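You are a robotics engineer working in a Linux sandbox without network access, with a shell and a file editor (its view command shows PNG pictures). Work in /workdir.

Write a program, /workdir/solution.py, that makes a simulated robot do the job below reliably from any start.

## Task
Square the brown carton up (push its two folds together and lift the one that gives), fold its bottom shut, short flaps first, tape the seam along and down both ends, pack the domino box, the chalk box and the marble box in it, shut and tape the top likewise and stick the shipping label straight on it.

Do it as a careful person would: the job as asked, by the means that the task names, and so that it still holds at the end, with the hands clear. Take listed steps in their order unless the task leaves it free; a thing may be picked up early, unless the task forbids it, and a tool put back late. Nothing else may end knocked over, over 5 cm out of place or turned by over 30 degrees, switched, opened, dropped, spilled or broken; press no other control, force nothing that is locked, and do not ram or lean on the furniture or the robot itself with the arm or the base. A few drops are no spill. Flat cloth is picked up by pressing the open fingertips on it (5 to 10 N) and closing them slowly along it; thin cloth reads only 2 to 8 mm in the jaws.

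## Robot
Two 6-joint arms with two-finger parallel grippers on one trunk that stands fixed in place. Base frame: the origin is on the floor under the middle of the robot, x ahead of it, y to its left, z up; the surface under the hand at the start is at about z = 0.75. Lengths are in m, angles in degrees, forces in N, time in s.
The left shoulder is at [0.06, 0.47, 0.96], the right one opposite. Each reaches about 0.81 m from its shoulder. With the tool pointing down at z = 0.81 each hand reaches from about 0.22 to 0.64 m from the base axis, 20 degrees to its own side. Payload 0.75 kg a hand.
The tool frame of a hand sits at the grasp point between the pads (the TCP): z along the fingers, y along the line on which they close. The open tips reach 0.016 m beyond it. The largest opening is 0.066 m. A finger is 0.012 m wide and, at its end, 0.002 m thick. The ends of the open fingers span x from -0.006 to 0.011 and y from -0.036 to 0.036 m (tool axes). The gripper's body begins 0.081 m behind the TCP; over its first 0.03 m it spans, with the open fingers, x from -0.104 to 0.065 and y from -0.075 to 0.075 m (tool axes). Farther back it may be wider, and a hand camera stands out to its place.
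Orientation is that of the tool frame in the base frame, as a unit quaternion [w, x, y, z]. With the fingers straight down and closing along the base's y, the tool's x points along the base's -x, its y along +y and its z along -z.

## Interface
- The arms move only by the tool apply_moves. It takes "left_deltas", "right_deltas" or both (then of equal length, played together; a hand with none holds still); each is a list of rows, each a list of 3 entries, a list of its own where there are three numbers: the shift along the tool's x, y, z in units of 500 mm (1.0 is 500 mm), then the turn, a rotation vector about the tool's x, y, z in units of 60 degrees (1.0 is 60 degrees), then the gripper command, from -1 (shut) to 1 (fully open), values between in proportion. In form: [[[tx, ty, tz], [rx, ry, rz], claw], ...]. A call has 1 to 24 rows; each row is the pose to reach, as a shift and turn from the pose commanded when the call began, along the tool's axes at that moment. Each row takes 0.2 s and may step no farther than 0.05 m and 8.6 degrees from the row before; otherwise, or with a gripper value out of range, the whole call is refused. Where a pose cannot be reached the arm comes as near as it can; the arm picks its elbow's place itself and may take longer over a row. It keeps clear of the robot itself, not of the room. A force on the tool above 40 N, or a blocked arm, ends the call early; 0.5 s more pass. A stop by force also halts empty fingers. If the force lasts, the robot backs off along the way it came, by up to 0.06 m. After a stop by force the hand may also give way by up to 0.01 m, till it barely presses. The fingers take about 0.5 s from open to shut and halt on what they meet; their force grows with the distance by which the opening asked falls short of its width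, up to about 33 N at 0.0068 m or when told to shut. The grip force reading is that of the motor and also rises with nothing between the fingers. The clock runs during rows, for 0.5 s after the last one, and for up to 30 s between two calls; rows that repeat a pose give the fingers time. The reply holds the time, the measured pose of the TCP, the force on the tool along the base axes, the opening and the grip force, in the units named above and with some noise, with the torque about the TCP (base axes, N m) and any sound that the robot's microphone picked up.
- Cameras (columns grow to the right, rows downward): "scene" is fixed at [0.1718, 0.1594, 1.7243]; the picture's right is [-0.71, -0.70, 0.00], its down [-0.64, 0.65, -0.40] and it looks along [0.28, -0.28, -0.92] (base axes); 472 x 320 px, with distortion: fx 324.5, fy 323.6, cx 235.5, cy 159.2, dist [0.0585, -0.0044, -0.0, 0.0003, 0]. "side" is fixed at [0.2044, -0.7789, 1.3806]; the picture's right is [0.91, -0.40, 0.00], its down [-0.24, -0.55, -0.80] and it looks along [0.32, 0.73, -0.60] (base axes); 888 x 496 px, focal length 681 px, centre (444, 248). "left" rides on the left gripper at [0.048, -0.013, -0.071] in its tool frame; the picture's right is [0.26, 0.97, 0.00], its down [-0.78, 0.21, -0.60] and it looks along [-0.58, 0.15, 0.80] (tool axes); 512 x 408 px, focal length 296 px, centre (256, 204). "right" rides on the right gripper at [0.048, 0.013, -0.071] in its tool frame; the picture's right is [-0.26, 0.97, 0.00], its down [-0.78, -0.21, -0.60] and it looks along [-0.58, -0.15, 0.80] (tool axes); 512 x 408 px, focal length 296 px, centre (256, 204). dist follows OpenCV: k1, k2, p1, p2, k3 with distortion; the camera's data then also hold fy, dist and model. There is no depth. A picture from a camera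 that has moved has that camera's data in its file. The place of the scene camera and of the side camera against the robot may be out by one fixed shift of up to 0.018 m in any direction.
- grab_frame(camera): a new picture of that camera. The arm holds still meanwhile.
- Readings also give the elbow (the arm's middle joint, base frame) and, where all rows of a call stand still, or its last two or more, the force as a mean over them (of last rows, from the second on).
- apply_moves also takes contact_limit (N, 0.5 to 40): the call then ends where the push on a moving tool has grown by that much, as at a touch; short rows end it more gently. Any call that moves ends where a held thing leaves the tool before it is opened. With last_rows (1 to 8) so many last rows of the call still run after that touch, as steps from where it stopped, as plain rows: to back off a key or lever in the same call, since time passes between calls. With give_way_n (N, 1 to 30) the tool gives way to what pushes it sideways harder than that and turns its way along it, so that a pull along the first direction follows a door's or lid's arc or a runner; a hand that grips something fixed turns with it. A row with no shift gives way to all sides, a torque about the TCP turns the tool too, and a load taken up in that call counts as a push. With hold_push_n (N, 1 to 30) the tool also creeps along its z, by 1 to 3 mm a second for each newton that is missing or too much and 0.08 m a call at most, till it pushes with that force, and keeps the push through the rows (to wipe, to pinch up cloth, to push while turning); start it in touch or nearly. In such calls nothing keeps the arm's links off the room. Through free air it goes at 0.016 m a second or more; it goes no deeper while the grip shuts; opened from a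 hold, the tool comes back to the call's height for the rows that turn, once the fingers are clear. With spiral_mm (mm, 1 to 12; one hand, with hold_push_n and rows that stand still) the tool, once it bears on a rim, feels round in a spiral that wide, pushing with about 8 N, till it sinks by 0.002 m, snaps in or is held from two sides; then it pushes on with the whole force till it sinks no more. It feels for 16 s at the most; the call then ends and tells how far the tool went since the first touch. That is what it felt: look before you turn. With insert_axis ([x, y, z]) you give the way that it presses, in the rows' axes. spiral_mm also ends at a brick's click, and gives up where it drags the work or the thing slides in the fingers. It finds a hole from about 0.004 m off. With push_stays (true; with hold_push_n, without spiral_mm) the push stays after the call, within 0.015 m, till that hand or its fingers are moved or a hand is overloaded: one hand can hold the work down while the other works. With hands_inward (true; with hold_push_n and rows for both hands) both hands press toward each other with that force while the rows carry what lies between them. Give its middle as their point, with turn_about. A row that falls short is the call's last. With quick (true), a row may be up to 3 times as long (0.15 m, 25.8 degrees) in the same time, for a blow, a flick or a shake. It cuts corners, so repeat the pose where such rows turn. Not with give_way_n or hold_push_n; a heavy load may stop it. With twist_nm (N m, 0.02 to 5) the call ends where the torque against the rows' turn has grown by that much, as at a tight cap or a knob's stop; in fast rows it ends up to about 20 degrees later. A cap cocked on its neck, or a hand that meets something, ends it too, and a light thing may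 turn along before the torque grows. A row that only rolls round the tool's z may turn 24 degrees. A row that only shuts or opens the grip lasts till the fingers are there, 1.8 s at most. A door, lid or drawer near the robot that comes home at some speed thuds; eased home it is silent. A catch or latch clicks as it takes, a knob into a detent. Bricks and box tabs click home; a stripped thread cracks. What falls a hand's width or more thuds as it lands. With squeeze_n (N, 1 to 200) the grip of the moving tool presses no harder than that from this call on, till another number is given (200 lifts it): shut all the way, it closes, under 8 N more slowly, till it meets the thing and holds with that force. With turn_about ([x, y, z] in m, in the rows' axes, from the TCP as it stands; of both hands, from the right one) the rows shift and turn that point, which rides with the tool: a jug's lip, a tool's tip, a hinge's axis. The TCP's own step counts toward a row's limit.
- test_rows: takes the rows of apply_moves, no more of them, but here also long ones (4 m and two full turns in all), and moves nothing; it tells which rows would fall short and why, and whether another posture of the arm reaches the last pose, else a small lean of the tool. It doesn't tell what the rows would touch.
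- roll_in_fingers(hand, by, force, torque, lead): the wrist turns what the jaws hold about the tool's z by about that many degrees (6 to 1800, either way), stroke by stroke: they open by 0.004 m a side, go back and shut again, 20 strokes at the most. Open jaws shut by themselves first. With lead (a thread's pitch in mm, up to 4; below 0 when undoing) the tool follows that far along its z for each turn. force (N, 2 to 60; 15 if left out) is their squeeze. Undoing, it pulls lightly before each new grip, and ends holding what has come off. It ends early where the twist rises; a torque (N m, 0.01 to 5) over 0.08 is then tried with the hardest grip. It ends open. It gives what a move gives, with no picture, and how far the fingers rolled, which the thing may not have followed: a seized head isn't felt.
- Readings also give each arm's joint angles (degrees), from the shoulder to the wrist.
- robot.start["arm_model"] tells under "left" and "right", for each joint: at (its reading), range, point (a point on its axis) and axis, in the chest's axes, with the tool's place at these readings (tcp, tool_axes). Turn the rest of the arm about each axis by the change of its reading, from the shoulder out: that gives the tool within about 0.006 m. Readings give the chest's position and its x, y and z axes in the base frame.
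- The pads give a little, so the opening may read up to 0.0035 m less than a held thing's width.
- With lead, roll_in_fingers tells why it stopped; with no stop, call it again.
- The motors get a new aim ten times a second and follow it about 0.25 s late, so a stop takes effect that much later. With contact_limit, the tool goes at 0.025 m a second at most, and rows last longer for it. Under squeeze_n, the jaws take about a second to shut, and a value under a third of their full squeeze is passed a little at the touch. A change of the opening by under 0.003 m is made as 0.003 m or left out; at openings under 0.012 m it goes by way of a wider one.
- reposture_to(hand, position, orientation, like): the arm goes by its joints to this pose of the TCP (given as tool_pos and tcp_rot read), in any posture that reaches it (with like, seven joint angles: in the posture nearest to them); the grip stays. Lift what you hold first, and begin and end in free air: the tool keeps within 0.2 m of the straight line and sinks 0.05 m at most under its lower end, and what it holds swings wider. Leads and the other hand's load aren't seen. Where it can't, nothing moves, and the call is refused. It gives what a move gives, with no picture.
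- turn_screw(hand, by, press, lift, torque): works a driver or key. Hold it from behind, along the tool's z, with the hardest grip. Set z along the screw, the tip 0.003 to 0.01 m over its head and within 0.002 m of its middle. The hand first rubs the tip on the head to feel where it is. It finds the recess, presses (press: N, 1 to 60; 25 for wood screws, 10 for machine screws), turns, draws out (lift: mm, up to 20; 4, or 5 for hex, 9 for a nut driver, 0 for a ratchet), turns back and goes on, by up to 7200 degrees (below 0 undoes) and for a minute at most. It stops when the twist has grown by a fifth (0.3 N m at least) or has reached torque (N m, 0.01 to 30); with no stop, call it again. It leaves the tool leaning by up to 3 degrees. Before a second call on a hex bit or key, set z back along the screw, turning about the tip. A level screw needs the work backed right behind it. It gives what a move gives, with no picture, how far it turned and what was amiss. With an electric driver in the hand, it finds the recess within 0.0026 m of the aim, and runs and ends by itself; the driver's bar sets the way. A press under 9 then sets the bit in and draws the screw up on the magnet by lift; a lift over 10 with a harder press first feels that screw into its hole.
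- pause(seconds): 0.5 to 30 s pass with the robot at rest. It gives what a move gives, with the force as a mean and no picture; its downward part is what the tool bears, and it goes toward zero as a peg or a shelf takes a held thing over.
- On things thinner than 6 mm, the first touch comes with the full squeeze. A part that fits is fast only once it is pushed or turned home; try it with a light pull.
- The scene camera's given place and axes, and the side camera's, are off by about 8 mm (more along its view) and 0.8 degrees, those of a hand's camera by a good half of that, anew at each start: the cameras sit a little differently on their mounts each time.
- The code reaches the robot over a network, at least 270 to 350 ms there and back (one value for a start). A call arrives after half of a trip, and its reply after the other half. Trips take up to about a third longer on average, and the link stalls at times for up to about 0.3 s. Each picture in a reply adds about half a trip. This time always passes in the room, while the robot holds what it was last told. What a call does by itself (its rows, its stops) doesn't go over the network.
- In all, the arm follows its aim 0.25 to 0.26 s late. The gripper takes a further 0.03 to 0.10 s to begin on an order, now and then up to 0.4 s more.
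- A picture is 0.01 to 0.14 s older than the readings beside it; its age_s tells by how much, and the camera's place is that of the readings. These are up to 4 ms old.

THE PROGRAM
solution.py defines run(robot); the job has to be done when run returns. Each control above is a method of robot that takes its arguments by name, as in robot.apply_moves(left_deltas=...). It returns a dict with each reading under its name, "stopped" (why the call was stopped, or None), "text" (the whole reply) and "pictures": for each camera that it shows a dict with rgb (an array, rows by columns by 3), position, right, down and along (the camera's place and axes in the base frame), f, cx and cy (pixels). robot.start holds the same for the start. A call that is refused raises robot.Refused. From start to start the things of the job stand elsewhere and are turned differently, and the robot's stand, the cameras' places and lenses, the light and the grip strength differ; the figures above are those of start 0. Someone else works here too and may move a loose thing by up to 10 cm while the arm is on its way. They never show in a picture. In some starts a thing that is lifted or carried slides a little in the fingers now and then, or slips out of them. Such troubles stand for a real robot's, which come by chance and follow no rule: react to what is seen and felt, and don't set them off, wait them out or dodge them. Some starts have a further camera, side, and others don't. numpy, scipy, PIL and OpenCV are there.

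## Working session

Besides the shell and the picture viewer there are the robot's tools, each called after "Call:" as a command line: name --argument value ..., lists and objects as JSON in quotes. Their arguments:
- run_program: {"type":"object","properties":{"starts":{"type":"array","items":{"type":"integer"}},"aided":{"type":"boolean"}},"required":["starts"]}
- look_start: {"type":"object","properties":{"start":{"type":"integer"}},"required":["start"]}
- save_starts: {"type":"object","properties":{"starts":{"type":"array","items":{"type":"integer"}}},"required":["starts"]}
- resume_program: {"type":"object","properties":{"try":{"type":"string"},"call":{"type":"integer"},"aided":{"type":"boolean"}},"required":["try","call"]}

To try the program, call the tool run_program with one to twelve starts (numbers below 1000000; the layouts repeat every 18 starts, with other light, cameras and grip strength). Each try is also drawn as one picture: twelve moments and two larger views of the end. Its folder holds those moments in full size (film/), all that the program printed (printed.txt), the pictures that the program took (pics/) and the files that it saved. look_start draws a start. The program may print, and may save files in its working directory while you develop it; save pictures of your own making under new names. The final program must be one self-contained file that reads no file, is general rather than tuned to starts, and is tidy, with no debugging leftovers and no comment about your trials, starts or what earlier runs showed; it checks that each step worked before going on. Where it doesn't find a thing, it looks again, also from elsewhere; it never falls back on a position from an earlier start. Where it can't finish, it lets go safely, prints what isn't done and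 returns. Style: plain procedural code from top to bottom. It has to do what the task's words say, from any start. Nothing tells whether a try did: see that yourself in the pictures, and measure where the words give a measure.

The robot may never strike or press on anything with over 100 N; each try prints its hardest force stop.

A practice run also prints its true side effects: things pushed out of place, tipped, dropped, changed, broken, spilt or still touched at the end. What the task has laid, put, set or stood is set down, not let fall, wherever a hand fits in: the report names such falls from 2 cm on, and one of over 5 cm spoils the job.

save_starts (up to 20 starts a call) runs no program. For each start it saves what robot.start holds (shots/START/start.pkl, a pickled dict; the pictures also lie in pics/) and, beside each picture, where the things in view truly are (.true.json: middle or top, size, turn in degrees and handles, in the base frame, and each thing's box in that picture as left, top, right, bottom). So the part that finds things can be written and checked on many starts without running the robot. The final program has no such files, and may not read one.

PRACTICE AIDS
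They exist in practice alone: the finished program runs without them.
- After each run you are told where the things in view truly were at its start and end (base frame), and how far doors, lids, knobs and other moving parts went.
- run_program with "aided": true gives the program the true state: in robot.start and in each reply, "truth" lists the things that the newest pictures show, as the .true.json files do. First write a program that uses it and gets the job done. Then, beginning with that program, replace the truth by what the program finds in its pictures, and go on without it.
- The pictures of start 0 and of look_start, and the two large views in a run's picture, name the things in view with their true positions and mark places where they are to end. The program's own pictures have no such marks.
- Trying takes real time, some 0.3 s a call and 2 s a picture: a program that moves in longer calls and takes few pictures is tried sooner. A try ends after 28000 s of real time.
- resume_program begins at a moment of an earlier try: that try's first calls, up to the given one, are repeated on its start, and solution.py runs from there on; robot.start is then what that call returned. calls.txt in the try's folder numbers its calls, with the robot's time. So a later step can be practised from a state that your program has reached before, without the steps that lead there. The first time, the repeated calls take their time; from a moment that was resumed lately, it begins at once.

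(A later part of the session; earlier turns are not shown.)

```bash
cd /workdir; cat src/f_look.py src/k_pack.py
```

```text
# ---------------------------------------------------------------- looking

def look(hand, points, far=0.3, lean=30, side=None):
    """A picture of points from about `far`, `lean` degrees from straight above them, if given toward `side`."""
    other, boxes, middle = body(OTHER[hand], joints(OTHER[hand])), room(), points.mean(0)
    mount_p, mount_R = S[hand]['mount']
    options = []
    for slant in range(0, 81, 16):
        for azimuth in range(0, 360 if slant else 1, 30):
            way = heading(azimuth) * sind(slant) + Z * cosd(slant)
            sight = np.linspace(middle + way * 0.1, middle + way * far, 8)
            price = ((slant - lean) / 30) ** 2 + (0 if side is None else 2 * (1 - heading(azimuth) @ side))
            price += 3 * (apart((sight, np.zeros(8)), other) < 0.05) + 3 * (clearance((sight, 0), boxes) < 0.01)
            for roll, scale in product(range(0, 360, 30), (1, 0.8)):
                view = dict(S[hand]['view'], p=middle + way * far * scale, R=axes_zy(-way, heading(roll)) @ turn(X * -9))
                target = (*placed(view['p'], view['R'] @ mount_R.T, mount_p), 1.0)
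                q = inverse(hand, *target[:2], near=S[hand]['aim'], margin=8)
                if q is not None and apart(body(hand, q, 1.0), other) > 0.05:
                    missed = 1 - sample(view['free'], project(view, points)).mean()
                    options.append((price + 6 * missed + 2 * (1 - scale) + 0.1 * effort(q, S[hand]['aim']), target))
    _, way = choose(hand, options, lambda target: [target], boxes, 0.04)
    travel(hand, way[0], 1.0)
    return still_picture(hand)


def points_of(name):
    return shape_at(name)[0][:, 0]


def still_picture(hand):
    """A picture once the arm has come to rest."""
    call('pause', seconds=0.5)
    return picture(hand)


def nearer_hand(points):
    return 'left' if points[:, 1].mean() > -0.05 else 'right'


def find(name):
    """Look for a box, the label or the gun: first where it was last seen, then all over the table."""
    side = 1 - 2 * (name == 'gun')
    places = [points_of(name)] if name in S['things'] else []
    places += [np.array([[x, sign * y, S['table'] + 0.04]]) for sign in (side, -side)
               for x, y in ((0.45, 0.35), (0.45, 0.1), (0.3, 0.3), (0.45, 0.6), (0.6, 0.3))]
    shots = []
    for points in places:
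        shots.append(look(nearer_hand(points), points, 0.33, 10))
        if locate(name, shots):
            shots.append(look(nearer_hand(points_of(name)), points_of(name), 0.28, 20))
            if locate(name, shots[-2:]):
                return
    raise Failed(f'the {name} was not found')


def find_large(name, shots, guess, yaws, steps, bare=0.0):
    """Find the flat carton or the stand by their edges, with more pictures if need be."""
    model = model_of(name)
    for hand in (*HANDS, None):
        places = edge_places(best_shots(shots, model(guess), 5), model, guess, yaws, 0.18, 5, bare)
        x, strength, total = best_fit(name, shots, places, steps)
        if strength > 0.8 and total > 150:
            S['things'][name] = x
            return
        if hand:
            shots = shots + [look(hand, model(guess)[0][::4, 0], 0.4)]
    raise Failed(f'the {name} was not found')


def survey():
    """Calibrate the arms and find all things of the job, and the bare part of the table."""
    shots = calibrate()
    S['table'] += float(np.median([S['things'][name][2] - BOARD - S['table'] for name in TOPS if locate(name, shots)] or [0]))
    find_large('stand', shots, np.array([0.7, -0.15, S['table'], 0]), (-8, 0, 8), [0.001, 0.001, 0, 0.4])
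    bare = (colour_map(shots, WOOD, S['table']) > 0.4) & (CELLS[..., 0] > S['things']['stand'][0] - TABLE_BEFORE_STAND)
    S['bare'] = cv2.distanceTransform(cv2.morphologyEx(bare.astype(np.uint8), cv2.MORPH_CLOSE, np.ones((3, 3))), cv2.DIST_L2, 3) * CELL
    find_large('carton', shots, np.r_[0.42, -0.18, S['table'] + 0.006, 90, 0, 90, 2, np.zeros(8)], range(48, 136, 6),
               [0.001, 0.001, 0, 0.3] + [0] * 11, 0.085)
    for name in TOPS:
        if name not in S['things']:
            find(name)


def flap_angle(shots, x, k, angles):
    """The angle at which one flap of the carton agrees best with the pictures; in doubt the expected one."""
    steps, scores = [slopes(shot, 1.6) for shot in shots], []
    for angle in angles:
        blocks = moved((np.zeros(3), carton_blocks(np.r_[x[:k], angle, x[k + 1:]])), x[:3], carton_axes(x))[1]
        shape = block_edges(blocks[k - NEAR + 4]), blocks
        found = [edge_strength(shot, step, project(shot, shape[0][in_sight(shot, shape)])) for shot, step in zip(shots, steps)]
        scores.append(sum((strength - 0.6 * seen).sum() for strength, seen in found))
    return angles[int(np.argmax(scores - 14 * ramp(np.abs(angles - x[k]), 3, 24)))]


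def see_carton(hands=HANDS, flaps=(), shear=False, guesses=()):
    """Look at the carton and correct its place, the angles of the given flaps and, if asked, that of its walls."""
    model, x = model_of('carton'), S['things']['carton']
    points, hands = points_of('carton')[::6], [hand for hand in hands if idle(hand)]
    steps = np.r_[0.001, 0.001, 0.0004, 0.4, 0, 0, 0.6 * shear, [1.0 * (k in flaps) for k in range(NEAR, NEAR + 8)]]
    shots = [look(hand, points, 0.4, 32, unit([-0.3, -SIDE[hand], 0])) for hand in hands]
    if x[TILT] > 45:
        shots.append(look(hands[-1], points, 0.36, 60, -X))
    for side in (-X, None, None):
        places = [x, *guesses] + [place for guess in (x, *guesses) for place in edge_places(
            shots, model, guess, guess[YAW] + np.arange(-18, 19, 6), 0.12, 3 if guess is x else 1)]
        found = best_fit('carton', shots, places, steps)[0]
        for k in flaps:
            found[k] = flap_angle(shots, found, k, np.arange(-72, 112, 3))
        found, strength, total = refine(shots, model, found, steps, others_than('carton'), (1.6, 1.2, 0.9))
        if strength > 0.9 and total > 100:
            S['things']['carton'] = found
            return shots
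        shots.append(look(hands[len(shots) % len(hands)], points, 0.42, 10 * len(shots), side))
    raise Failed('the carton was not seen where it should be')


def still_there(name, hands):
    """Check from where the hands are that a thing has not moved, and correct its place. If it has, find it anew."""
    x, model, shots = S['things'][name], model_of(name), [still_picture(hand) for hand in hands]
    steps = np.r_[0.001, 0.001, 0, 0.4, np.zeros(len(x) - 4)]
    found, strength, _ = best_fit(name, shots, [x], steps)
    rival = best_fit(name, shots, edge_places(shots, model, x, x[YAW] + np.arange(-12, 13, 6), 0.1, 3), steps)[1]
    near = norm(found[:2] - x[:2]) < 0.008 and abs(found[YAW] - x[YAW]) < 5
    if near and strength > max(0.5 if name == 'carton' else 1.6, 0.85 * rival):
        S['things'][name] = found
        return True
    if name == 'carton':
        see_carton()
    else:
        find(name)
    return False


def approach(hand, options, poses_of):
    """Take a hand to the first pose of the option that suits its arm best; the earlier ones are preferred."""
    option, way = choose(hand, [(0.15 * k, option) for k, option in enumerate(options)], poses_of, room('carton'))
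    travel(hand, way[0], poses_of(option)[0][2])
    return option


def reach_for(name, hand, options, poses_of):
    """Take a hand to the first pose of the best (cost, option) pair that `options` gives, with the thing in its place."""
    doubt = True
    for tries in range(4):
        before = S['things'][name]
        option, way = choose(hand, options(), poses_of, room(name))
        make_room(hand, way)
        travel(hand, way[0], poses_of(option)[0][2])
        if not doubt or tries == 3 or still_there(name, HANDS if name == 'carton' else [hand]):
            return option
        doubt = norm(S['things'][name][:2] - before[:2]) > 0.006


# ---------------------------------------------------------------- packing

STOWED = {          # how far toward the carton's near end each box goes, on to which height, and how the hand may lean
    'domino box': (0.032, 0.007, (0, 8)), 'chalk box': (0.035, 0.041, (0, 8)), 'marble box': (-0.0735, 0.007, (22, 27, 32))}


def pack_spot():
    """The carton's place for packing: far to the right, which leaves table that both hands reach."""
    x = upright(True)
    side = x[:3] + np.outer((-0.06, 0, 0.06), X) - Y * (WIDE + 0.01)
    x[1] -= max([far for far in np.arange(0, 0.101, 0.01) if bare_round(side - Y * far).min() > 0.012] or [0])
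    x[YAW] = 0
    return x


def flare_flaps():
    """Bend both long flaps outward at once, so that a hand gets down between them."""
    def flaring(hand, angle, option):
        k = LEFT if hand == 'left' else RIGHT
        return on_edge(k, angle, 0.055, *option, (outward(k) * 2 - Z * 4) * ramp(angle, 5, -22))

    chosen = {hand: approach(hand, list(product((20, 35, 5), (48, 56, 64))), lambda option: [
        shifted(flaring(hand, 8, option), Z * 0.045), flaring(hand, 0, option), flaring(hand, -62, option)]) for hand in HANDS}

    def poses_at(angle, up=0.0):
        return {hand: shifted(flaring(hand, angle, chosen[hand]), Z * up) if up else flaring(hand, angle, chosen[hand]) for hand in HANDS}

    move(**poses_at(8, 0.005), step=0.012)
    sweep(poses_at, 5, -62, 4, hold=1)
    sweep(lambda angle: poses_at(angle, 0.002), -62, -25, 6)
    move(**poses_at(-25, 0.05))
    note_flaps(left=-28, right=-28)
    see_carton(flaps=(LEFT, RIGHT))


def grasps(name, leans):
    """Ways to hold a box by its sides: the tool's pose in the box's axes, which may be turned to look alike."""
    return [(*placed(Z * (ITEMS[name][2] - 0.014), axes_zx(X * sind(lean) - Z * cosd(lean), X * sense), (0.002, 0, TIP)), more)
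            for lean, sense, more in product(leans, (-1, 1), range(0, 360, TOPS[name][4]))]


def holding(place, grasp, grip=-1.0, up=0.0):
    """A hand's pose on a box at this place."""
    return place[:3] + about_z(place[YAW]) @ grasp[0] + Z * up, about_z(place[YAW]) @ grasp[1], grip


def box_poses(name, x, grasp, way):
    """A hand's poses from over a box at x down to it, and with it through the places of a way."""
    x, grip = x + [0, 0, 0, grasp[2]], claw(ITEMS[name][1])
    lifted, over = holding(x, grasp, grip, way[0][2] - x[2]), holding(way[0], grasp, grip)
    return [holding(x, grasp, 1.0, 0.07), holding(x, grasp, 1.0), lifted, *between(lifted, over, 3)] + [
        holding(place, grasp, grip) for place in way[1:]]


def stowing(name):
    """The places of a box on its way down into the carton."""
    (near, floor, _), (middle, t, _) = STOWED[name], seam()
    return [np.r_[(middle + t * near * part)[:2], middle[2] - HIGH - 0.002 + up, yaw_of(-t)]
            for part, up in ((0.6, 0.195), (0.6, 0.08), (1, 0.07), (1, floor - 0.001))]


def stowing_cost(name, x):
    """What speaks against the right hand packing a box that lies at x."""
    boxes = room(name)
    return min(rate('right', box_poses(name, x, grasp, stowing(name))[:4], boxes)[0] for grasp in grasps(name, STOWED[name][2][:1]))


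def drag_clear(name):
    """Pull a box out from where no hand can grip it, with the pad of one finger on its top."""
    def poses_of(option):
        (quarter, far, lean, slant, sense), x, size = option, S['things'][name], ITEMS[name]
        out = heading(x[YAW] + 90 * quarter)
        p, R = placed(x[:3] + Z * size[2] + out * (size[quarter % 2] / 2 - 0.013),
                      turn(out * slant) @ axes_zy(-out * sind(lean) - Z * cosd(lean), out * sense), (0.0025, -0.015 * sense, TIP))
        return [(p + Z * 0.05, R, claw(0.03)), (p, R, claw(0.03), -Z * 4), (p + out * far, R, claw(0.03), -Z * 4)]

    def options():
        x = S['things'][name]
        for quarter, far in product(range(4), (0.03, 0.055, 0.08)):
            points = points_of(name) + heading(x[YAW] + 90 * quarter) * far
            if points[:, 0].mean() > S['things']['stand'][0] - TABLE_BEFORE_STAND + 0.02:
                cost = 8 * ramp(clearance((points, 0), room(name, 'table')), 0.11, 0) + 10 * far
                yield from ((cost + abs(how[1]) / 30, (quarter, far, *how)) for how in product((15, 25, 35), (0, 18, -18), (1, -1)))

    hand = min(HANDS, key=lambda hand: min(cost + rate(hand, poses_of(option), room(name))[0] for cost, option in options()))
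    _, on, away = poses_of(reach_for(name, hand, options, poses_of))
    set_on(hand, on)
    move(**{hand: away}, step=0.005, hold=1)
    lift_off(hand)
    S['things'][name] = S['things'][name] + np.r_[away[0] - on[0], 0]
    find(name)


def pick_box(hand, name, leans, ways):
    """Grip a box and take it to the beginning of the best of some (cost, way) pairs. Gives grasp and way if it is held."""
    def poses_of(option):
        return box_poses(name, S['things'][name], *option)

    options = [(cost + lean / 200, (grasp, way)) for (cost, way), lean in product(ways, leans) for grasp in grasps(name, [lean])]
    before = S['things'][name]
    try:
        option = reach_for(name, hand, lambda: options, poses_of)
    except Failed:
        return drag_clear(name) if S['things'][name] is before else None
    above, at, lifted, *_ = poses_of(option)
    move(**{hand: shifted(at, Z * 0.03)})
    move(**{hand: at}, step=0.01, hold=1)
    if pose(hand)[0][2] < at[0][2] + 0.006:
        set_grip(hand, -1, hold=6, squeeze_n=12)
    if not -0.005 < gap(hand) - ITEMS[name][1] < 0.004:
        set_grip(hand, 1.0)
        move(**{hand: above})
        return None
    over = holding(option[1][0], option[0])
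    poses = between(aim(hand), (*lifted[:2], -1.0), rows_needed(at, lifted, 0.02))
    if carry(hand, poses + between(poses[-1], over, rows_needed(lifted, over, 0.025))):
        S['things'][name] = option[1][0]
        S[hand]['load'] = (points_of(name) - over[0]) @ over[1]
        return option
    find(name)
    return None


def set_box(hand, name, grasp, way):
    """Lower a held box along a way, let go of it and come back."""
    move(**{hand: holding(way[0], grasp)}, step=0.02)
    for place in way[1:]:
        move(**{hand: holding(place, grasp)}, step=0.008 + 0.1 * (place[2] - way[-1][2]), hold=1)
    set_grip(hand, claw(ITEMS[name][1] + 0.011), hold=3)
    empty(hand)
    S['things'][name] = way[-1]
    for place in way[-2::-1]:
        move(**{hand: holding(place, grasp, claw(ITEMS[name][1] + 0.011))}, step=0.02)


def hand_over(name):
    """Set a box down with the left hand on bare table where the right one can take it."""
    boxes, places = room(name, 'table'), []
    for x, y, yaw in product(np.arange(0.24, 0.49, 0.015), np.arange(-0.12, 0.09, 0.01), range(-90, 90, 15)):
        place = np.array([x, y, S['table'] - 0.001, yaw])
        points = model_of(name)(place)[0][:, 0]
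        if bare_round(points).min() > 0.01 and clearance((points, 0), boxes) > 0.025:
            places.append(place)
    places = np.random.default_rng(0).permutation(places)[:200]
    ways = [(stowing_cost(name, place), [place + [0, 0, 0.075, 0], place]) for place in places]
    option = pick_box('left', name, (0, 14, 28), [way for way in ways if way[0] < 2][:50])
    if option:
        set_box('left', name, *option)


def stow(name):
    """Set a box into the carton with the right hand, and see where it has come to lie."""
    option = pick_box('right', name, STOWED[name][2], [(0, stowing(name))])
    if option:
        before = S['things']['carton']
        see_carton(['left'])
        if norm(S['things']['carton'][:2] - before[:2]) < 0.008:
            S['things']['carton'] = before
        set_box('right', name, option[0], stowing(name))
        still_there('carton', ['right'])
        still_there(name, ['right'])


def in_carton(name):
    middle, t, w = seam()
    off = S['things'][name][:3] - middle
    return abs(off @ t) < LONG and abs(off @ w) < WIDE and off[2] < 0


def pack():
    for name in ITEMS:
        for _ in range(9):
            if in_carton(name):
                break
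            if stowing_cost(name, S['things'][name]) < 3:
                stow(name)
            else:
                hand_over(name)
        check(in_carton(name), f'the {name} is not in the carton')
    for name in ITEMS:
        del S['things'][name]
```

```bash
cd /workdir; cat src/j_tape.py src/l_label.py src/y_job.py src/z_run.py
```

```text
# ---------------------------------------------------------------- taping

GRIP = np.array([-0.083, -0.0255, 0.022])       # where the lying gun is gripped
NOSE = np.array([0.104, -0.067, 0])             # the corner on which it is tipped up
GUN_MIDDLE = np.array([-0.01, -0.017, 0.029])
GUN_WAY = np.array([(-10, -12, 115, 90, 55, 130), (-5, -12, 115, 90, 20, 90), (0, -12, 90, 45, 16, 45), (0, -12, 74, 0, 16, 0),
                    (0, -12, 106, 0, -16, 0), (0, -12, 95, -85, -40, 88.0)])        # turns the wrist over, the gun on edge
GUN_LEAN = 8        # the hand leans on the handle so that its camera sees the handle's end
GUN_EDGES = np.concatenate([        # what that camera sees of the held gun: the roll, the handle, its foot and the plate
    ring_edges((0.0015, 0.003, 0.052), 0.0556, 16, 165, 230), ring_edges((0.0015, 0.003, 0.052), 0.0392, 8, 165, 230),
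    ring_edges((0.0017, 0.0029, 0.048), 0.0382, 7, 165, 225),
    line_edges((-0.0604, -0.0147, 0.0185), (-0.063, -0.0126, 0.0368), (-0.0692, -0.0138, 0.0407), (-0.1095, -0.0149, 0.0422), piece=0.005),
    line_edges((-0.1095, -0.0149, 0.0422), (-0.186, -0.0146, 0.042), piece=0.01),
    line_edges((-0.095, -0.0352, 0.03), (-0.178, -0.0353, 0.031), piece=0.01),
    line_edges((-0.191, -0.018, 0.0422), (-0.191, -0.033, 0.0418), piece=0.004),
    line_edges((-0.0575, -0.0138, 0.013), (-0.0575, -0.035, 0.013), piece=0.005),
    line_edges((-0.035, -0.0419, 0.0045), (-0.076, -0.0378, 0.0043), piece=0.005)])
END, TOP = LONG + CARD + 0.012, HIGH + 0.014       # the roller's middle on an end wall and on the top


def gun_axes(tilt, t):
    """The axes of the upright gun whose nose points down and by `tilt` toward t, the way that it tapes."""
    return axes_zx(np.cross(Z, t), t * sind(tilt) - Z * cosd(tilt))


def gun_in_hand(x):
    """The gun's place in the right hand when its handle is shifted by x[:3] and turned by x[3:] in the jaws."""
    R = turn(x[3:]) @ np.diag([1.0, -1, -1])
    return x[:3] - R @ GRIP, R


def hold_gun(x):
    """Note how the gun sits in the right hand."""
    p, R = gun_in_hand(x)
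    S['right'].update(seat=x, held=(p, R), point=p + R @ ROLLER, load=p + SHAPES['gun'][0][::3, 0] @ R.T)


def see_gun():
    """See how far the hanging gun has slid and swung in the jaws since it was last seen."""
    def model(x):
        at, axes = gun_in_hand(x)
        return moved((GUN_EDGES, []), p + R @ at, R @ axes)

    check(gap('right') > 0.015, 'the gun has slipped out of the hand')
    shot = dict(still_picture('right'), masks=[])
    p, R = shot['tool']
    fits = [refine([shot], model, S['right']['seat'] + (slide, 0, deep, -1.5, -swung, 0), (0.0004, 0.0001, 0.0003, 0.2, 0.3, 0.15),
                   blurs=(4, 2.5, 1.6, 1)) for slide, deep, swung in product((-0.003, 0.003, 0.009), (-0.003, 0.001), (-1, 2, 5, 8))]
    x = max(fits, key=lambda fit: fit[2])[0]
    hold_gun(np.array([x[0] + 0.002, 0, x[2] + 0.002, 0, x[4], 0]))


def with_gun(spot, point, axes):
    """The right hand's pose that brings a spot of the gun to a point."""
    p, R = S['right']['held']
    return (*placed(point, axes @ R.T, p + R @ spot), -1.0)


def tipping(x, roll, swing):
    """The right hand's poses from the gun lying at x to the gun in the air. It is too heavy to be lifted level."""
    flat, t = about_z(x[YAW]), heading(x[YAW] + 180 - swing)
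    first, last, nose = flat @ turn(X * roll), gun_axes(-62, t), x[:3] + flat @ NOSE
    poses = [with_gun(GRIP, x[:3] + flat @ GRIP, first)]
    for _, axes in between((nose, first), (nose, last), 16):
        poses.append(with_gun(NOSE, nose + Z * 0.01 * np.sqrt(1 - axes[2, 2] ** 2), axes))
    return poses + between(poses[-1], with_gun(NOSE, nose + Z * 0.15, gun_axes(-72, t)), 6)


def take_gun():
    """Pick the gun up and bring it over the table's far side. Gives where it lay and how it was taken."""
    def poses_of(option):
        poses = tipping(S['things']['gun'], *option)
        return [backed(poses[0], 0.1, 0.05)] + poses[::2]

    gripped = np.r_[np.zeros(4), GUN_LEAN, 0]
    options = [(abs(roll) / 20 + abs(swing - 30) / 60, (roll, swing)) for roll in (0, 6, 11) for swing in (0, 15, 30, 45, 60)]
    for _ in range(4):
        S['right']['held'] = gun_in_hand(gripped)
        option = reach_for('gun', 'right', lambda: options, poses_of)
        move(right=poses_of(option)[0])
        x = S['things'].pop('gun')
        poses = tipping(x, *option)
        move(right=(*poses[0][:2], claw(0.05)), step=0.02, hold=1)
        set_grip('right', -1, hold=4, squeeze_n=200)
        hold_gun(gripped)
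        S['right']['squeeze'] = max(S['read']['right_grasp_force'], 15)
        if 0.015 < gap('right') < 0.028 and carry('right', poses[1:17]):
            S['right']['weight'] = Z * 4.5, S['right']['held'][1] @ (GUN_MIDDLE - GRIP)
            if carry('right', poses[17:]):
                way = [S['right']['aim'], *(GUN_WAY if S['right']['aim'][4] > 0 else GUN_WAY[-1:])]
                swing_joints('right', way[1:])
                return x, option, way
        empty('right')
        set_grip('right', claw(0.05))
        move(right=backed(aim('right'), 0.08, 0.05))
        S['things']['gun'] = x
        find('gun')
    raise Failed('the gun cannot be picked up')


def put_gun_back(x, option, way):
    swing_joints('right', way[::-1])
    poses = tipping(x, *option)[::-1]
    follow(right=poses[:7])
    empty('right')
    follow(right=poses[7:], hold=1)
    set_grip('right', claw(0.05), hold=3)
    S['things']['gun'] = x
    move(right=backed(poses[-1], 0.1, 0.05))


def rolling(near, up, tilt, push=0 * Z):
    """The right hand's pose with the gun's roller at this place from the carton's middle.

    A push across the gun prises the jaws apart and swings it to the left, and a trailing gun hangs to the right;
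    the hand makes up for all that."""
    middle, t, w = seam()
    roller, (lift, bearing) = middle + t * near + w * (S['aside'] + 0.004 * (tilt < 0)) + Z * up, S['right']['weight']
    p, R, grip = with_gun(ROLLER, roller, gun_axes(tilt, t))
    strain = (np.cross(roller - p, push) + np.cross(R @ bearing, lift)) @ w / S['right']['squeeze']
    twist = np.sign(strain) * np.interp(abs(strain), (0.02, 0.028, 0.035, 0.058), (0, 3, 8, 25))
    return p - w * 0.0003 * max(twist, 0), turn(w * twist) @ R, grip, push


def roll_tape(first, last, push):
    """Roll between two places with a growing push, and again harder till tape is heard to come off. Gives the last push."""
    for harder in (1, 1.22, 1.45):
        move(right=rolling(*first, push * harder), step=0.004, hold=1)
        S['heard'] = ''
        move(right=rolling(*last, push * harder * 1.16), step=0.006, hold=1)
        if 'rip' in S['heard'].rpartition('snap')[2]:
            return push * harder * 1.16
    return None


def end_push():
    """The roller's push on the far end: enough for the tape to take, and little enough for the jaws."""
    return seam()[1] * np.clip(0.19 * S['right']['squeeze'], 4, 4.8)


def start_tape():
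    """Roll the tape up the far end and lead it over the corner. It takes only on the seam's line; False if it does not."""
    swing_joints('right', [inverse('right', *rolling(-END - 0.025, 0.13, 10)[:2], near=GUN_WAY[-1])])
    for _ in range(2):
        see_gun()
        move(right=rolling(-END - 0.014, -0.006, 14), step=0.02, hold=1)
        push = roll_tape((-END, -0.006, 14), (-END, 0.034, 14), end_push())
        if push is not None:
            move(right=rolling(-END, TOP - 0.014, 14, push * 1.04), step=0.006)
            move(right=rolling(-END - 0.004, TOP + 0.022, 14), step=0.008, hold=1)
            see_gun()
            move(right=rolling(-END, TOP + 0.024, 8), step=0.008)
            move(right=rolling(-END + 0.032, TOP + 0.016, -10), step=0.012)
            return True
        move(right=rolling(-END - 0.02, TOP, 14), step=0.006)
    return False


def cut_tape():
    """Lead the tape round the near corner, roll down that end and tip the gun till its blade cuts."""
    move(right=rolling(END, TOP, -40, S['right']['push']), step=0.005)
    move(right=rolling(END + 0.008, TOP + 0.004, -43), step=0.008)
    move(right=rolling(END + 0.018, TOP, -54), step=0.012)
    move(right=rolling(END + 0.014, TOP - 0.036, -54), step=0.008, hold=1)
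    push = roll_tape((END, TOP - 0.035, -54), (END, -0.008, -54), -end_push())
    S['heard'] = ''
    for tilt in (-48, -42, -36, -30, -24):
        if push is not None and 'snap' not in S['heard']:
            move(right=rolling(END, -0.008, tilt, push * 0.9), step=0.008, hold=1)
    move(right=rolling(END + 0.04, 0, -30), step=0.008, hold=1)
    move(right=rolling(END + 0.02, 0.12, -25))


def lay_tape():
    """Roll the tape up the far end, along the seam and down the near end. The left hand lets go once the tape holds."""
    _, t, w = seam()
    if not start_tape() or roll_tape((-END + 0.032, TOP, -10), (-0.025, TOP, -18), -Z * 7.5) is None:
        return shift('right', Z * 0.1)
    lift_off('left', Z * 0.05 + w * 0.06 + t * 0.02)
    press('left', [pressing(0, 0.06, R) for R in from_left((9, 20, 32, -5), (49, 57))])
    roll_tape((-0.025, TOP, -18), (END - 0.028, TOP, -35), -Z * 7.5)
    cut_tape()
    lift_off('left', Z * 0.1 + w * 0.1)
    park('left')


def tape_shown(shots, points, normal):
    """How much deeper the colour is at points of the seam's line, on both its sides, than on the card beside them."""
    spots = points[:, None, None] + np.outer((-0.052, -0.044, -0.007, 0.007, 0.044, 0.052), seam()[2])[:, None]
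    best = np.full(len(points), -np.inf)
    for shot in shots:
        level, pixels = np.log(cv2.blur(shot['rgb'], (3, 3)).astype(np.float32) + 10), project(shot, spots[:, :, 0])
        depth = sample(level[..., 0] - level[..., 2], pixels)[..., 0]
        seen = sample(free_view(shot), pixels).min((1, 2)) * (unit(shot['p'] - points.mean(0)) @ normal > 0.25)
        best = np.maximum(best, np.where(seen > 0, depth[:, 2:4].min(1) - np.median(depth[:, [0, 1, 4, 5]], 1), -np.inf))
    return best


def taped():
    """Whether the tape lies on all of the seam and down both ends."""
    shots = see_carton()
    middle, t, w = seam()
    shown = []
    for hand, out in (('left', t), ('right', -t)):
        points = middle + out * (LONG + CARD) + np.outer((0.022, 0.03, 0.038), Z)
        shots.append(look(hand, np.vstack([points - w * 0.06, points + w * 0.06]), 0.25, 50, out))
        shown.append(tape_shown(shots, points, out))
    shown.append(tape_shown(shots, middle + Z * (HIGH + 0.002) + np.outer(np.linspace(-0.1, 0.1, 21), t), Z))
    return (np.concatenate(shown) > 0.12).all()


def tape_seam():
    """Tape the seam of the flaps that the left hand holds down, and again where the tape does not show all along."""
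    for S['aside'] in (0, 0, -0.005, 0.005):
        if not S['left']['push'].any():
            hold_seam()
        see_carton(['right'])
        taken = take_gun()
        try:
            lay_tape()
        finally:
            put_gun_back(*taken)
        if not S['left']['push'].any() and taped():
            return
    raise Failed('the tape does not lie along all of the seam')


def close_end():
    """Fold the carton's upper end shut and tape it."""
    fold_short_flaps()
    fold_long_flaps()
    tape_seam()


# ---------------------------------------------------------------- the label

HELD = 0.014        # how much of the label's end is between the fingers
LABEL_LEFT = 0.031      # how far to the left of the seam the label's middle goes


def on_label(point, way, pitch, sense, grip=-1.0):
    """The left hand with one finger over the other and its tips at a point. It points along a way and down by `pitch`."""
    return (*placed(point, axes_zy(way * cosd(pitch) - Z * sind(pitch), Z * sense), (0.002, 0, TIP)), grip)


def peeling(option):
    """The left hand's poses on to the label's free end, and away with it."""
    x = S['things']['label']
    way = heading(x[YAW])
    end = x[:3] + Z * LABEL[2] - way * (LABEL[0] - HELD)
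    return [on_label(end + way * on + Z * up, way, *option, claw(width)) for on, up, width in (
        (-0.035, 0.04, 0.035), (-0.027, 0.002, 0.035), (0, -0.003, 0.035), (-0.02, 0.035, 0), (-0.03, 0.08, 0), (-0.02, 0.12, 0))]


def laying(up, sense, slid=(0, 0, 0), back=0.0, grip=-1.0):
    """The left hand's pose with the label's held end this high over the carton and its free end at its place."""
    middle, t, w = seam()
    near = np.sqrt((2 * LABEL[0] - HELD) ** 2 - min(up, 0.045) ** 2) - LABEL[0] + back + slid[0]
    point = middle + t * near + w * (LABEL_LEFT - slid[1]) + Z * (HIGH + 0.002 + up)
    return on_label(point, about_z(-slid[2]) @ -t, np.interp(up, (0.012, 0.045), (26, 12)), sense, grip)


def dabbing(near):
    """Poses of the right hand with its open tips on the label."""
    w = seam()[2]
    return [(*pressing(near, LABEL_LEFT, axes_zy(leaning(lean, 0), w * sense), 0.05)[:3], -Z * 7)
            for lean in (-12, 0, -24) for sense in (1, -1)]


def see_label(shot, tip, yaw, droop):
    """How far the label that reaches from a point toward a heading has slid along and across, and swung. None if it is not there."""
    def model(x):
        way, side = heading(yaw + x[2]), heading(yaw + x[2] + 90)
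        spine = np.cumsum([0 * Z] + [(way * cosd(a) - Z * sind(a)) * LABEL[0] / 4 for a in np.linspace(x[3], x[4], 8)], 0)
        spine = tip + unit(spine[1]) * (x[0] - HELD) + side * x[1] + spine
        return line_edges(*(spine + side * LABEL[1]), *(spine - side * LABEL[1])[::-1], spine[0] + side * LABEL[1]), []

    shot = dict(shot, free=free_view(dict(shot, masks=shot['masks'][:2])))
    fits = [refine([shot], model, (0, across, swung, 13 * droop, 35 * droop), (0.001, 0.001, 0.7, droop, 2 * droop), blurs=(4, 2.5, 1.6, 1))
            for across, swung in product((0, -0.012, 0.012), (0, -12, 12, -25, 25))]
    x, strength, _ = max(fits, key=lambda fit: fit[2])
    rim = model(x)[0].mean(1)
    white = sample(coloured(shot, None), project(shot, 0.8 * rim + 0.2 * rim.mean(0))).mean()
    return x[:3] if strength > 1.5 and white > 0.4 else None


def take_label():
    """Peel the label off its feeder and hold it over the carton. Gives which finger is uppermost and how the label sits."""
    def hovering(sense):
        return [laying(up, sense) for up in (0.1, 0.045, 0.012)]

    def options():
        costs = {sense: rate('left', hovering(sense), room('carton'))[0] for sense in (1, -1)}
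        return [(abs(pitch - 22) / 20 + costs[sense], (pitch, sense)) for pitch, sense in product((22, 30, 38, 45), costs)]

    option = reach_for('label', 'left', options, peeling)
    poses = peeling(option)
    move(left=poses[1], hold=1)
    move(left=poses[2], step=0.008, hold=1)
    set_grip('left', -1, hold=4, squeeze_n=200)
    for target, step in zip(poses[3:], (0.005, 0.008, 0.02)):
        move(left=target, step=step)
    for tries in range(3):
        S['left']['load'] = outline([-0.038, -0.04, 0], [0.038, 0.04, 0.115])
        approach('left', [option[1]], hovering)
        S['left']['load'] = np.array([Z * TIP])
        middle, t, w = seam()
        shot = look('right', middle + Z * 0.12 + w * LABEL_LEFT + np.outer((-0.06, 0, 0.06), t), 0.3, 45, -w)
        if tries == 2 or still_there('carton', ['right']):
            p, R = pose('left')
            return option[1], see_label(shot, p + R @ (0.002, 0, TIP), yaw_of(R[:, 2]), 1)


def lay_label(sense, slid):
    """Lay the label's free end on the carton, pin it there, let go of the other end and press it all down."""
    for up in (0.07, 0.045, 0.03, 0.02):
        move(left=laying(up, sense, slid), step=0.005, hold=1)
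    press('right', dabbing(-0.04))
    move(left=laying(0.02, sense, slid, 0, claw(0.014)), hold=3)
    move(left=laying(0.018, sense, slid, 0.03, claw(0.014)), step=0.004, hold=1)
    move(left=laying(0.06, sense, slid, 0.06, claw(0.014)))
    empty('left')
    park('left')
    for near in (-0.015, 0.015, 0.04):
        target = pressing(near, LABEL_LEFT, aim('right')[1], 0.05)
        move(right=shifted(aim('right'), Z * 0.025), step=0.01)
        move(right=shifted(target, Z * 0.025))
        set_on('right', (*target[:3], -Z * 7))
    lift_off('right')


def stick_label():
    for _ in range(4):
        sense, slid = take_label()
        if slid is not None:
            break
        empty('left')
        find('label')
    check(slid is not None, 'the label does not come off its feeder')
    lay_label(sense, slid)
    see_carton()
    middle, t, w = seam()
    place = middle + Z * (HIGH + 0.002) + w * LABEL_LEFT
    shot = look('right', place + np.outer((-0.06, 0, 0.06), t), 0.26, 10)
    slid = see_label(shot, place + t * (LABEL[0] - HELD), yaw_of(-t), 0)
    check(slid is not None and abs(slid[2]) < 6, 'the label does not lie straight on the carton')


# ---------------------------------------------------------------- the job

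def close_bottom():
    stand_on_flaps()
    close_end()


def fill():
    turn_over(pack_spot())
    flare_flaps()
    pack()


def close_top():
    stand_carton(upright(True), 0)
    close_end()


STEPS = (('finding the things', survey), ('squaring the carton up', square_up), ('shutting and taping the bottom', close_bottom),
         ('packing the boxes', fill), ('shutting and taping the top', close_top), ('sticking the label on', stick_label))


def let_go(hand):
    """Set down what a hand still holds, and take the hand clear."""
    if S[hand]['load'] is not None:
        p, R = pose(hand)
        shift(hand, Z * (S['table'] - (p + S[hand]['load'] @ R.T)[:, 2].min()), step=0.01, contact_limit=8)
        set_grip(hand, claw(gap(hand) + 0.012), hold=3)
        empty(hand)
    if pose(hand)[0][2] < S['table'] + 0.23:
        lift_off(hand, Z * 0.06)
    park(hand)


def run(robot):
    begin(robot)
    for k, (_, step) in enumerate(STEPS):
        try:
            step()
        except Exception as trouble:
            print(f'Not done: {"; ".join(name for name, _ in STEPS[k:])}. Reason: {trouble}.')
            break
    else:
        print('The carton is packed, taped and labelled.')
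    for hand in HANDS:
        try:
            let_go(hand)
        except Exception as trouble:
            print(f'The {hand} hand stays where it is: {trouble}.')
```

```bash
cd /workdir; cat src/h_turn.py src/i_fold.py
```

```text
# ---------------------------------------------------------------- turning the carton

WORK_YAW = -22      # the heading of the seam at the work spot
PIVOT = np.array([0.055, 0, -0.035])        # where the hands squeeze the carton to tumble it, in its axes


def upright(closed):
    """The place of the carton at the work spot, with an open end up and the other one open or closed."""
    height = HIGH + (0.002 if closed else FLAP)
    return np.r_[work_spot() + Z * height, WORK_YAW, 0, 0, 90, np.zeros(4), np.full(4, 90 * closed)]


def carton_points(x):
    """Points on the carton's edges, in its own axes."""
    return shape_of(carton_blocks(x))[0][:, 0]


def carrying(x, goal, axes, lift):
    """The carton's middle and axes on a low way to the goal, where it has the given axes."""
    points, spin = carton_points(x), turn_of(axes @ carton_axes(x).T)
    parts = np.linspace(0, 1, int(max(norm(spin) / 6.5, norm(goal[:2] - x[:2]) / (0.008 + lift / 3))) + 2)[1:]
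    way = []
    for part, up in [(0, 0.3), (0, 0.65), *((f, 1) for f in (0, *parts)), (1, 0.65), (1, 0.35), (1, 0.15), (1, -0.03)]:
        R = turn(spin * part) @ carton_axes(x)
        way.append((np.r_[x[:2] + part * (goal[:2] - x[:2]), S['table'] + up * lift - (points @ R[2]).min()], R))
    return way


def carry_carton(goal, lift):
    """Pinch a flap of the carton's working end and stand the carton at the goal. False if it was lost on the way."""
    def pinch(k, side, sense):
        centre, R, _ = carton_blocks(S['things']['carton'])[4 + k - NEAR]
        return centre + R[:, 2] * (FLAP / 2 - 0.018), axes_zy(R[:, 1] * sind(side) - R[:, 2] * cosd(side), R[:, 0] * sense)

    def poses_of(option, every=4):
        x, (p, R) = S['things']['carton'], pinch(*option[1:4])
        at, axes = x[:3] + carton_axes(x) @ p, carton_axes(x) @ R
        axes = axes_zy(axes[:, 2] - Z * option[4], axes[:, 1])
        way = carrying(x, goal, about_z(goal[YAW] + option[0]), lift)
        held = [(c + K @ p, K @ R, -1.0) for c, K in way[::-every][::-1]]
        return [backed((at, axes), 0.06), (at, axes, claw(0.04)), *held, backed(held[-1], 0.05)]

    def options():
        x, found = S['things']['carton'], []
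        points, blocks = carton_points(x), carton_blocks(x)
        for half in (0, 180):
            way = carrying(x, goal, about_z(goal[YAW] + half), lift)
            crowded = 6 * ramp(min(clearance((c + points @ K.T, 0), room('carton', 'table')) for c, K in way), 0.03, -0.01) ** 2
            for k, side, sense, dip in product(range(NEAR if lift else LEFT, RIGHT + 1), (0, 25, -25), (1, -1), (0, 0.14)):
                p, R = pinch(k, side, sense)
                free = clearance((p + gripper_points(0.04) @ R.T, 0), blocks[:4 + k - NEAR] + blocks[5 + k - NEAR:])
                if free > 0.008 and (carton_axes(x) @ p)[2] > 0.04 and x[k] < 50:
                    found.append((crowded + len(way) / 20 + dip, (half, k, side, sense, dip)))
        return found

    poses = poses_of(reach_for('carton', 'right', options, poses_of), 1)
    move(right=poses[0])
    move(right=poses[1], step=0.015, hold=1)
    set_grip('right', -1, hold=4, squeeze_n=200)
    held = 0.001 < gap('right') < 0.008 and carry('right', poses[2:-1])
    set_grip('right', claw(0.03))
    move(right=backed(aim('right'), 0.05))
    return held


def stands_at(goal):
    x = S['things']['carton']
    return abs(x[PITCH]) + abs(x[TILT]) < 1 and norm(x[:2] - goal[:2]) < 0.015 and abs(x[YAW] - goal[YAW]) < 7


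def stand_carton(goal, lift=0.035):
    """Stand the carton at the goal with its working end up. Without a lift it slides there."""
    for _ in range(4):
        if stands_at(goal):
            return
        before = S['things']['carton']
        held = carry_carton(goal, lift)
        S['things']['carton'] = np.r_[goal[:SHEAR], before[SHEAR:]]
        see_carton(flaps=(NEAR, FAR, LEFT, RIGHT), shear=True, guesses=[] if held else [before])
    check(stands_at(goal), 'the carton does not stand where it is to be worked on')


def stand_on_flaps():
    """Stand the squared carton at the work spot with the end up that faced the robot: its bottom."""
    x = S['things']['carton']
    S['things']['carton'] = np.r_[x[:3], x[YAW] - 180, 0, 90, 180 - x[SHEAR], np.zeros(8)]
    stand_carton(upright(False))


def tumbling(x, part, lift):
    """The place of the carton that stood upside down at x, while it tumbles on to its far end."""
    place = np.r_[x[:3], x[YAW] * (1 - part), 90 * part - 180, x[TILT:]]
    pivot = (1 - part) * (x[:3] + carton_axes(x) @ PIVOT) + part * (work_spot() + [0.075, 0.03, 0])
    place[:2] = (pivot - carton_axes(place) @ PIVOT)[:2]
    place[2] = S['table'] + lift - (carton_points(x) @ carton_axes(place)[2]).min()
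    return place


def squeezing(x, out=0.0, force=9.0):
    """Both hands on the long walls of the carton at x: the open left one turns with it, the shut right one is its pivot."""
    w, pivot = heading(x[YAW] + 90), x[:3] + carton_axes(x) @ PIVOT
    axes = dict(left=carton_axes(x) @ axes_zx(-Y, Z), right=axes_zx(w * cosd(8) - Z * sind(8), -Z))
    return {hand: (*placed(pivot - SIDE[hand] * w * (WIDE + CARD + out), axes[hand], (0.002, 0, TIP + 0.001)),
                   -SIDE[hand], SIDE[hand] * w * force) for hand in HANDS}


def tumble():
    """Squeeze the carton between the hands and lay it on its far end."""
    def beside(part, up):
        return {hand: shifted(target, Z * up) for hand, target in squeezing(tumbling(x, part, 0), 0.03).items()}

    x = S['things']['carton']
    for hand in HANDS:
        approach(hand, [hand], lambda hand: [beside(0, 0.05)[hand]] + [squeezing(tumbling(x, f, 0.02))[hand] for f in (0, 0.3, 0.6, 1)])
    move(**squeezing(x, 0.02, 0))
    move(**squeezing(x, 0, 0), step=0.006)
    move(**squeezing(x), step=0.0006, hold=1)
    follow(**{hand: between(aim(hand), squeezing(tumbling(x, 0, 0.02))[hand], 4) for hand in HANDS})
    sweep(lambda part: squeezing(tumbling(x, part, 0.02)), 0, 1, 0.055)
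    S['things']['carton'] = tumbling(x, 1, 0)
    move(**squeezing(tumbling(x, 1, -0.002)), step=0.005, hold=1)
    move(**squeezing(tumbling(x, 1, -0.002), 0.003, 0), step=0.001)
    move(**beside(1, 0))
    move(**beside(1, 0.06))


def turn_over(goal):
    """Turn the carton with its shut bottom over and stand it at the goal."""
    x = S['things']['carton']
    S['things']['carton'] = np.r_[x[:3], x[YAW], -180, 0, 180 - x[SHEAR], np.zeros(4), np.full(4, 90)]
    for _ in range(3):
        before = S['things']['carton']
        tumble()
        see_carton(guesses=[before])
        if S['things']['carton'][PITCH] > -135:
            return stand_carton(goal)
    raise Failed('the carton does not turn over')


# ---------------------------------------------------------------- folding the flaps

FLANK = np.array([0.0075, 0, TIP])      # the lower edge of the fingertips of a leaning hand


def seam():
    """The upright carton's middle, the way along its seam toward the robot, and the way across it to the left."""
    x = S['things']['carton']
    return x[:3], -heading(x[YAW]), heading(x[YAW] + 90)


def outward(k):
    return heading(S['things']['carton'][YAW] + (180, 0, 90, -90)[k - NEAR])


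def on_flap(k, angle, far, off=0.002):
    """The point `far` from the fold of a flap that stands at `angle`, and `off` outside its middle plane."""
    out = outward(k)
    hinge = seam()[0] + (out * (WIDE + CARD / 2) + Z * HIGH if k >= LEFT else out * (LONG + CARD / 2) + Z * (HIGH - CARD))
    return hinge + (Z * cosd(angle) - out * sind(angle)) * far + (out * cosd(angle) + Z * sind(angle)) * off


def leaning(near, left):
    """The direction of fingers whose hand leans by these angles toward the carton's near end and to its left."""
    _, t, w = seam()
    return unit(-t * np.tan(np.radians(near)) - w * np.tan(np.radians(left)) - Z)


def note_flaps(**angles):
    for k, name in enumerate(('near', 'far', 'left', 'right'), NEAR):
        S['things']['carton'][k] = angles.get(name, S['things']['carton'][k])


def on_short_flaps(angle, left=0, sense=1):
    """The lower finger of the left hand on the near flap, and the far finger of the right hand on the far flap.

    They bear with their pads, for the carton would slip off the bare fingers and fall flat again."""
    _, t, w = seam()
    push = {k: -(outward(k) * cosd(angle) + Z * sind(angle)) * 3 * ramp(angle, 0, 30) for k in (NEAR, FAR)}
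    width = np.interp(angle, (55, 85), (0.036, 0.012))
    near = placed(on_flap(NEAR, angle, 0.056 - 0.016 * ramp(angle, 50, 100)) + w * 0.018, axes_zy(leaning(46, left), Z * sense),
                  (0.0025, -sense * (width / 2 + 0.002 * ramp(angle, 40, 60)), TIP))
    far = placed(on_flap(FAR, angle, 0.056) + w * 0.018, axes_zy(leaning(-8 - 12 * ramp(angle, 20, 90), -15), t), (0.0025, -0.033, TIP))
    return dict(left=(*near, claw(width), push[NEAR]), right=(*far, 1.0, push[FAR]))


def astride(near, left, up, force=0.0):
    """The open right hand with the tip of its near finger at this place over the middle of the carton's top."""
    middle, t, w = seam()
    point = middle + t * near + w * left + Z * (HIGH + up)
    return (*placed(point, axes_zy(leaning(-20, -15), t), (0.0025, 0.034, TIP)), 1.0, -Z * force)


def on_edge(k, angle, near, azimuth, lean, force):
    """A shut hand that bears down on the edge of a long flap with the flank of its fingers, from that flap's side.

    The fingers do not slip there, whereas the carton would slide away from a push on the flap's face."""
    t = seam()[1]
    R = axes_zx(-(outward(k) * cosd(azimuth) + t * sind(azimuth)) * sind(lean) - Z * cosd(lean), -Z)
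    return (*placed(on_flap(k, angle, FLAP) + t * near, R, FLANK + [0.0066, 0, -0.022]), -1.0, force)


def on_long_flap(k, angle, azimuth):
    """The left hand folding the left flap, or the right hand folding the right one till its tips are on the left one."""
    force = -np.interp(angle, (-25, 0), (2.5, 5)) * (Z + outward(k) * 0.3 * ramp(angle, 70, 45))
    if k == LEFT:
        return on_edge(k, angle, 0.087, azimuth, 90 - 14 * ramp(angle, 45, 70), force)
    return on_edge(k, angle, -0.045, azimuth, 90 - 33 * ramp(angle, 30, 78), force - Z * 3 * ramp(angle, 72, 84))


def pressing(near, left, R, width=0.0):
    """A hand with these axes that presses on the carton's top at this place from its middle."""
    middle, t, w = seam()
    return (*placed(middle + t * near + w * left + Z * (HIGH + 0.002), R, FLANK), claw(width), -Z * 12)


def from_left(azimuths, leans):
    """Axes of the left hand leaning to the left, and turned by an azimuth toward the carton's near end."""
    _, t, w = seam()
    return [axes_zx(-(w * cosd(a) + t * sind(a)) * sind(lean) - Z * cosd(lean), -Z) for a, lean in product(azimuths, leans)]


def check_bearing(hand):
    """A hand that presses on the carton sinks far if it has missed it, and stays high if something is in the way."""
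    check(abs(pose(hand)[0][2] - aim(hand)[0][2]) < 0.008, f'the {hand} hand does not bear on the carton as it should')


def set_on(hand, target):
    """Lower a hand from above on to what it is to press, and press."""
    move(**{hand: shifted(target, Z * 0.008)}, step=0.02)
    move(**{hand: target[:3]}, step=0.004)
    move(**{hand: target}, hold=2)
    check_bearing(hand)


def press(hand, targets):
    """Bring a hand over the target that suits it best and press there."""
    set_on(hand, approach(hand, targets, lambda target: [shifted(target, Z * 0.045), target]))


def lift_off(hand, by=Z * 0.045):
    """Ease a hand's push and take it away."""
    follow(**{hand: between(aim(hand), shifted(aim(hand), Z * 0.012), 4) + between(shifted(aim(hand), Z * 0.012), shifted(aim(hand), by), 4)})


def fold_short_flaps():
    """Fold both short flaps in, and keep them down with the right hand."""
    first = min(-15, *S['things']['carton'][NEAR:LEFT] - 12)
    approach('right', [0], lambda _: [shifted(on_short_flaps(first)['right'], Z * 0.04), astride(0.047, 0.01, 0)])
    how = approach('left', list(product((0, 12, 24), (1, -1))), lambda how: [
        shifted(on_short_flaps(first, *how)['left'], Z * 0.04 + seam()[1] * 0.035), *(on_short_flaps(a, *how)['left'] for a in (50, 100))])
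    move(**on_short_flaps(first, *how), step=0.02)
    sweep(lambda angle: on_short_flaps(angle, *how), first, 100, 4.5, hold=1)
    for _ in range(3):
        if pose('left')[0][2] > aim('left')[0][2] + 0.004:
            shift('left', 0 * Z, S['left']['push'] - Z * 2, hold=2)
    move(right=astride(0.03, 0.014, 0.0025, 3), step=0.005)
    move(right=astride(0.047, 0.01, -0.0145, 5.5), step=0.005, hold=1)
    note_flaps(near=90, far=90)
    shift('left', Z * 0.09 + seam()[1] * 0.07)


def fold_long_flap(hand, k, azimuths, goal):
    """Set a hand on a long flap and fold it to an angle. Gives the function for that hand's further poses."""
    first = S['things']['carton'][k]
    azimuth = approach(hand, azimuths, lambda azimuth: [shifted(on_long_flap(k, first, azimuth), Z * 0.04)]
                       + [on_long_flap(k, angle, azimuth) for angle in (first, 45, 70, 85)])

    def poses_at(angle):
        return {hand: on_long_flap(k, angle, azimuth)}

    set_on(hand, poses_at(first)[hand])
    sweep(poses_at, first, goal, 4, hold=1)
    check_bearing(hand)
    return poses_at


def hold_seam():
    """Press on both long flaps with the left hand, near the carton's near end."""
    press('left', [pressing(0.068, 0, R, 0.036 / abs(R[:, 1] @ seam()[2])) for R in from_left((55, 70, 42), (45, 35, 55))])


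def fold_long_flaps():
    """Fold the left flap and then the right one over the short ones. The hands take turns in holding them down."""
    w = seam()[2]
    poses_at = fold_long_flap('left', LEFT, (33, 20, 8), 42)
    move(right=astride(0.045, 0.002, 0.01), step=0.006)
    move(right=astride(0.03, -0.004, 0.06), step=0.012)
    move(right=astride(0, -0.02, 0.12))
    sweep(poses_at, 42, 86, 4, hold=1)
    note_flaps(left=90)
    press('right', [pressing(-0.055, 0.035, axes_zy(leaning(-6, left), w)) for left in (0, -8)])
    lift_off('left')
    press('left', [pressing(0.045, 0.03, R) for R in from_left((25, 12, 38), (48, 40))])
    lift_off('right')
    fold_long_flap('right', RIGHT, (0, -15, 15), 84)
    note_flaps(right=90)
    lift_off('left')
    hold_seam()
    lift_off('right')
```

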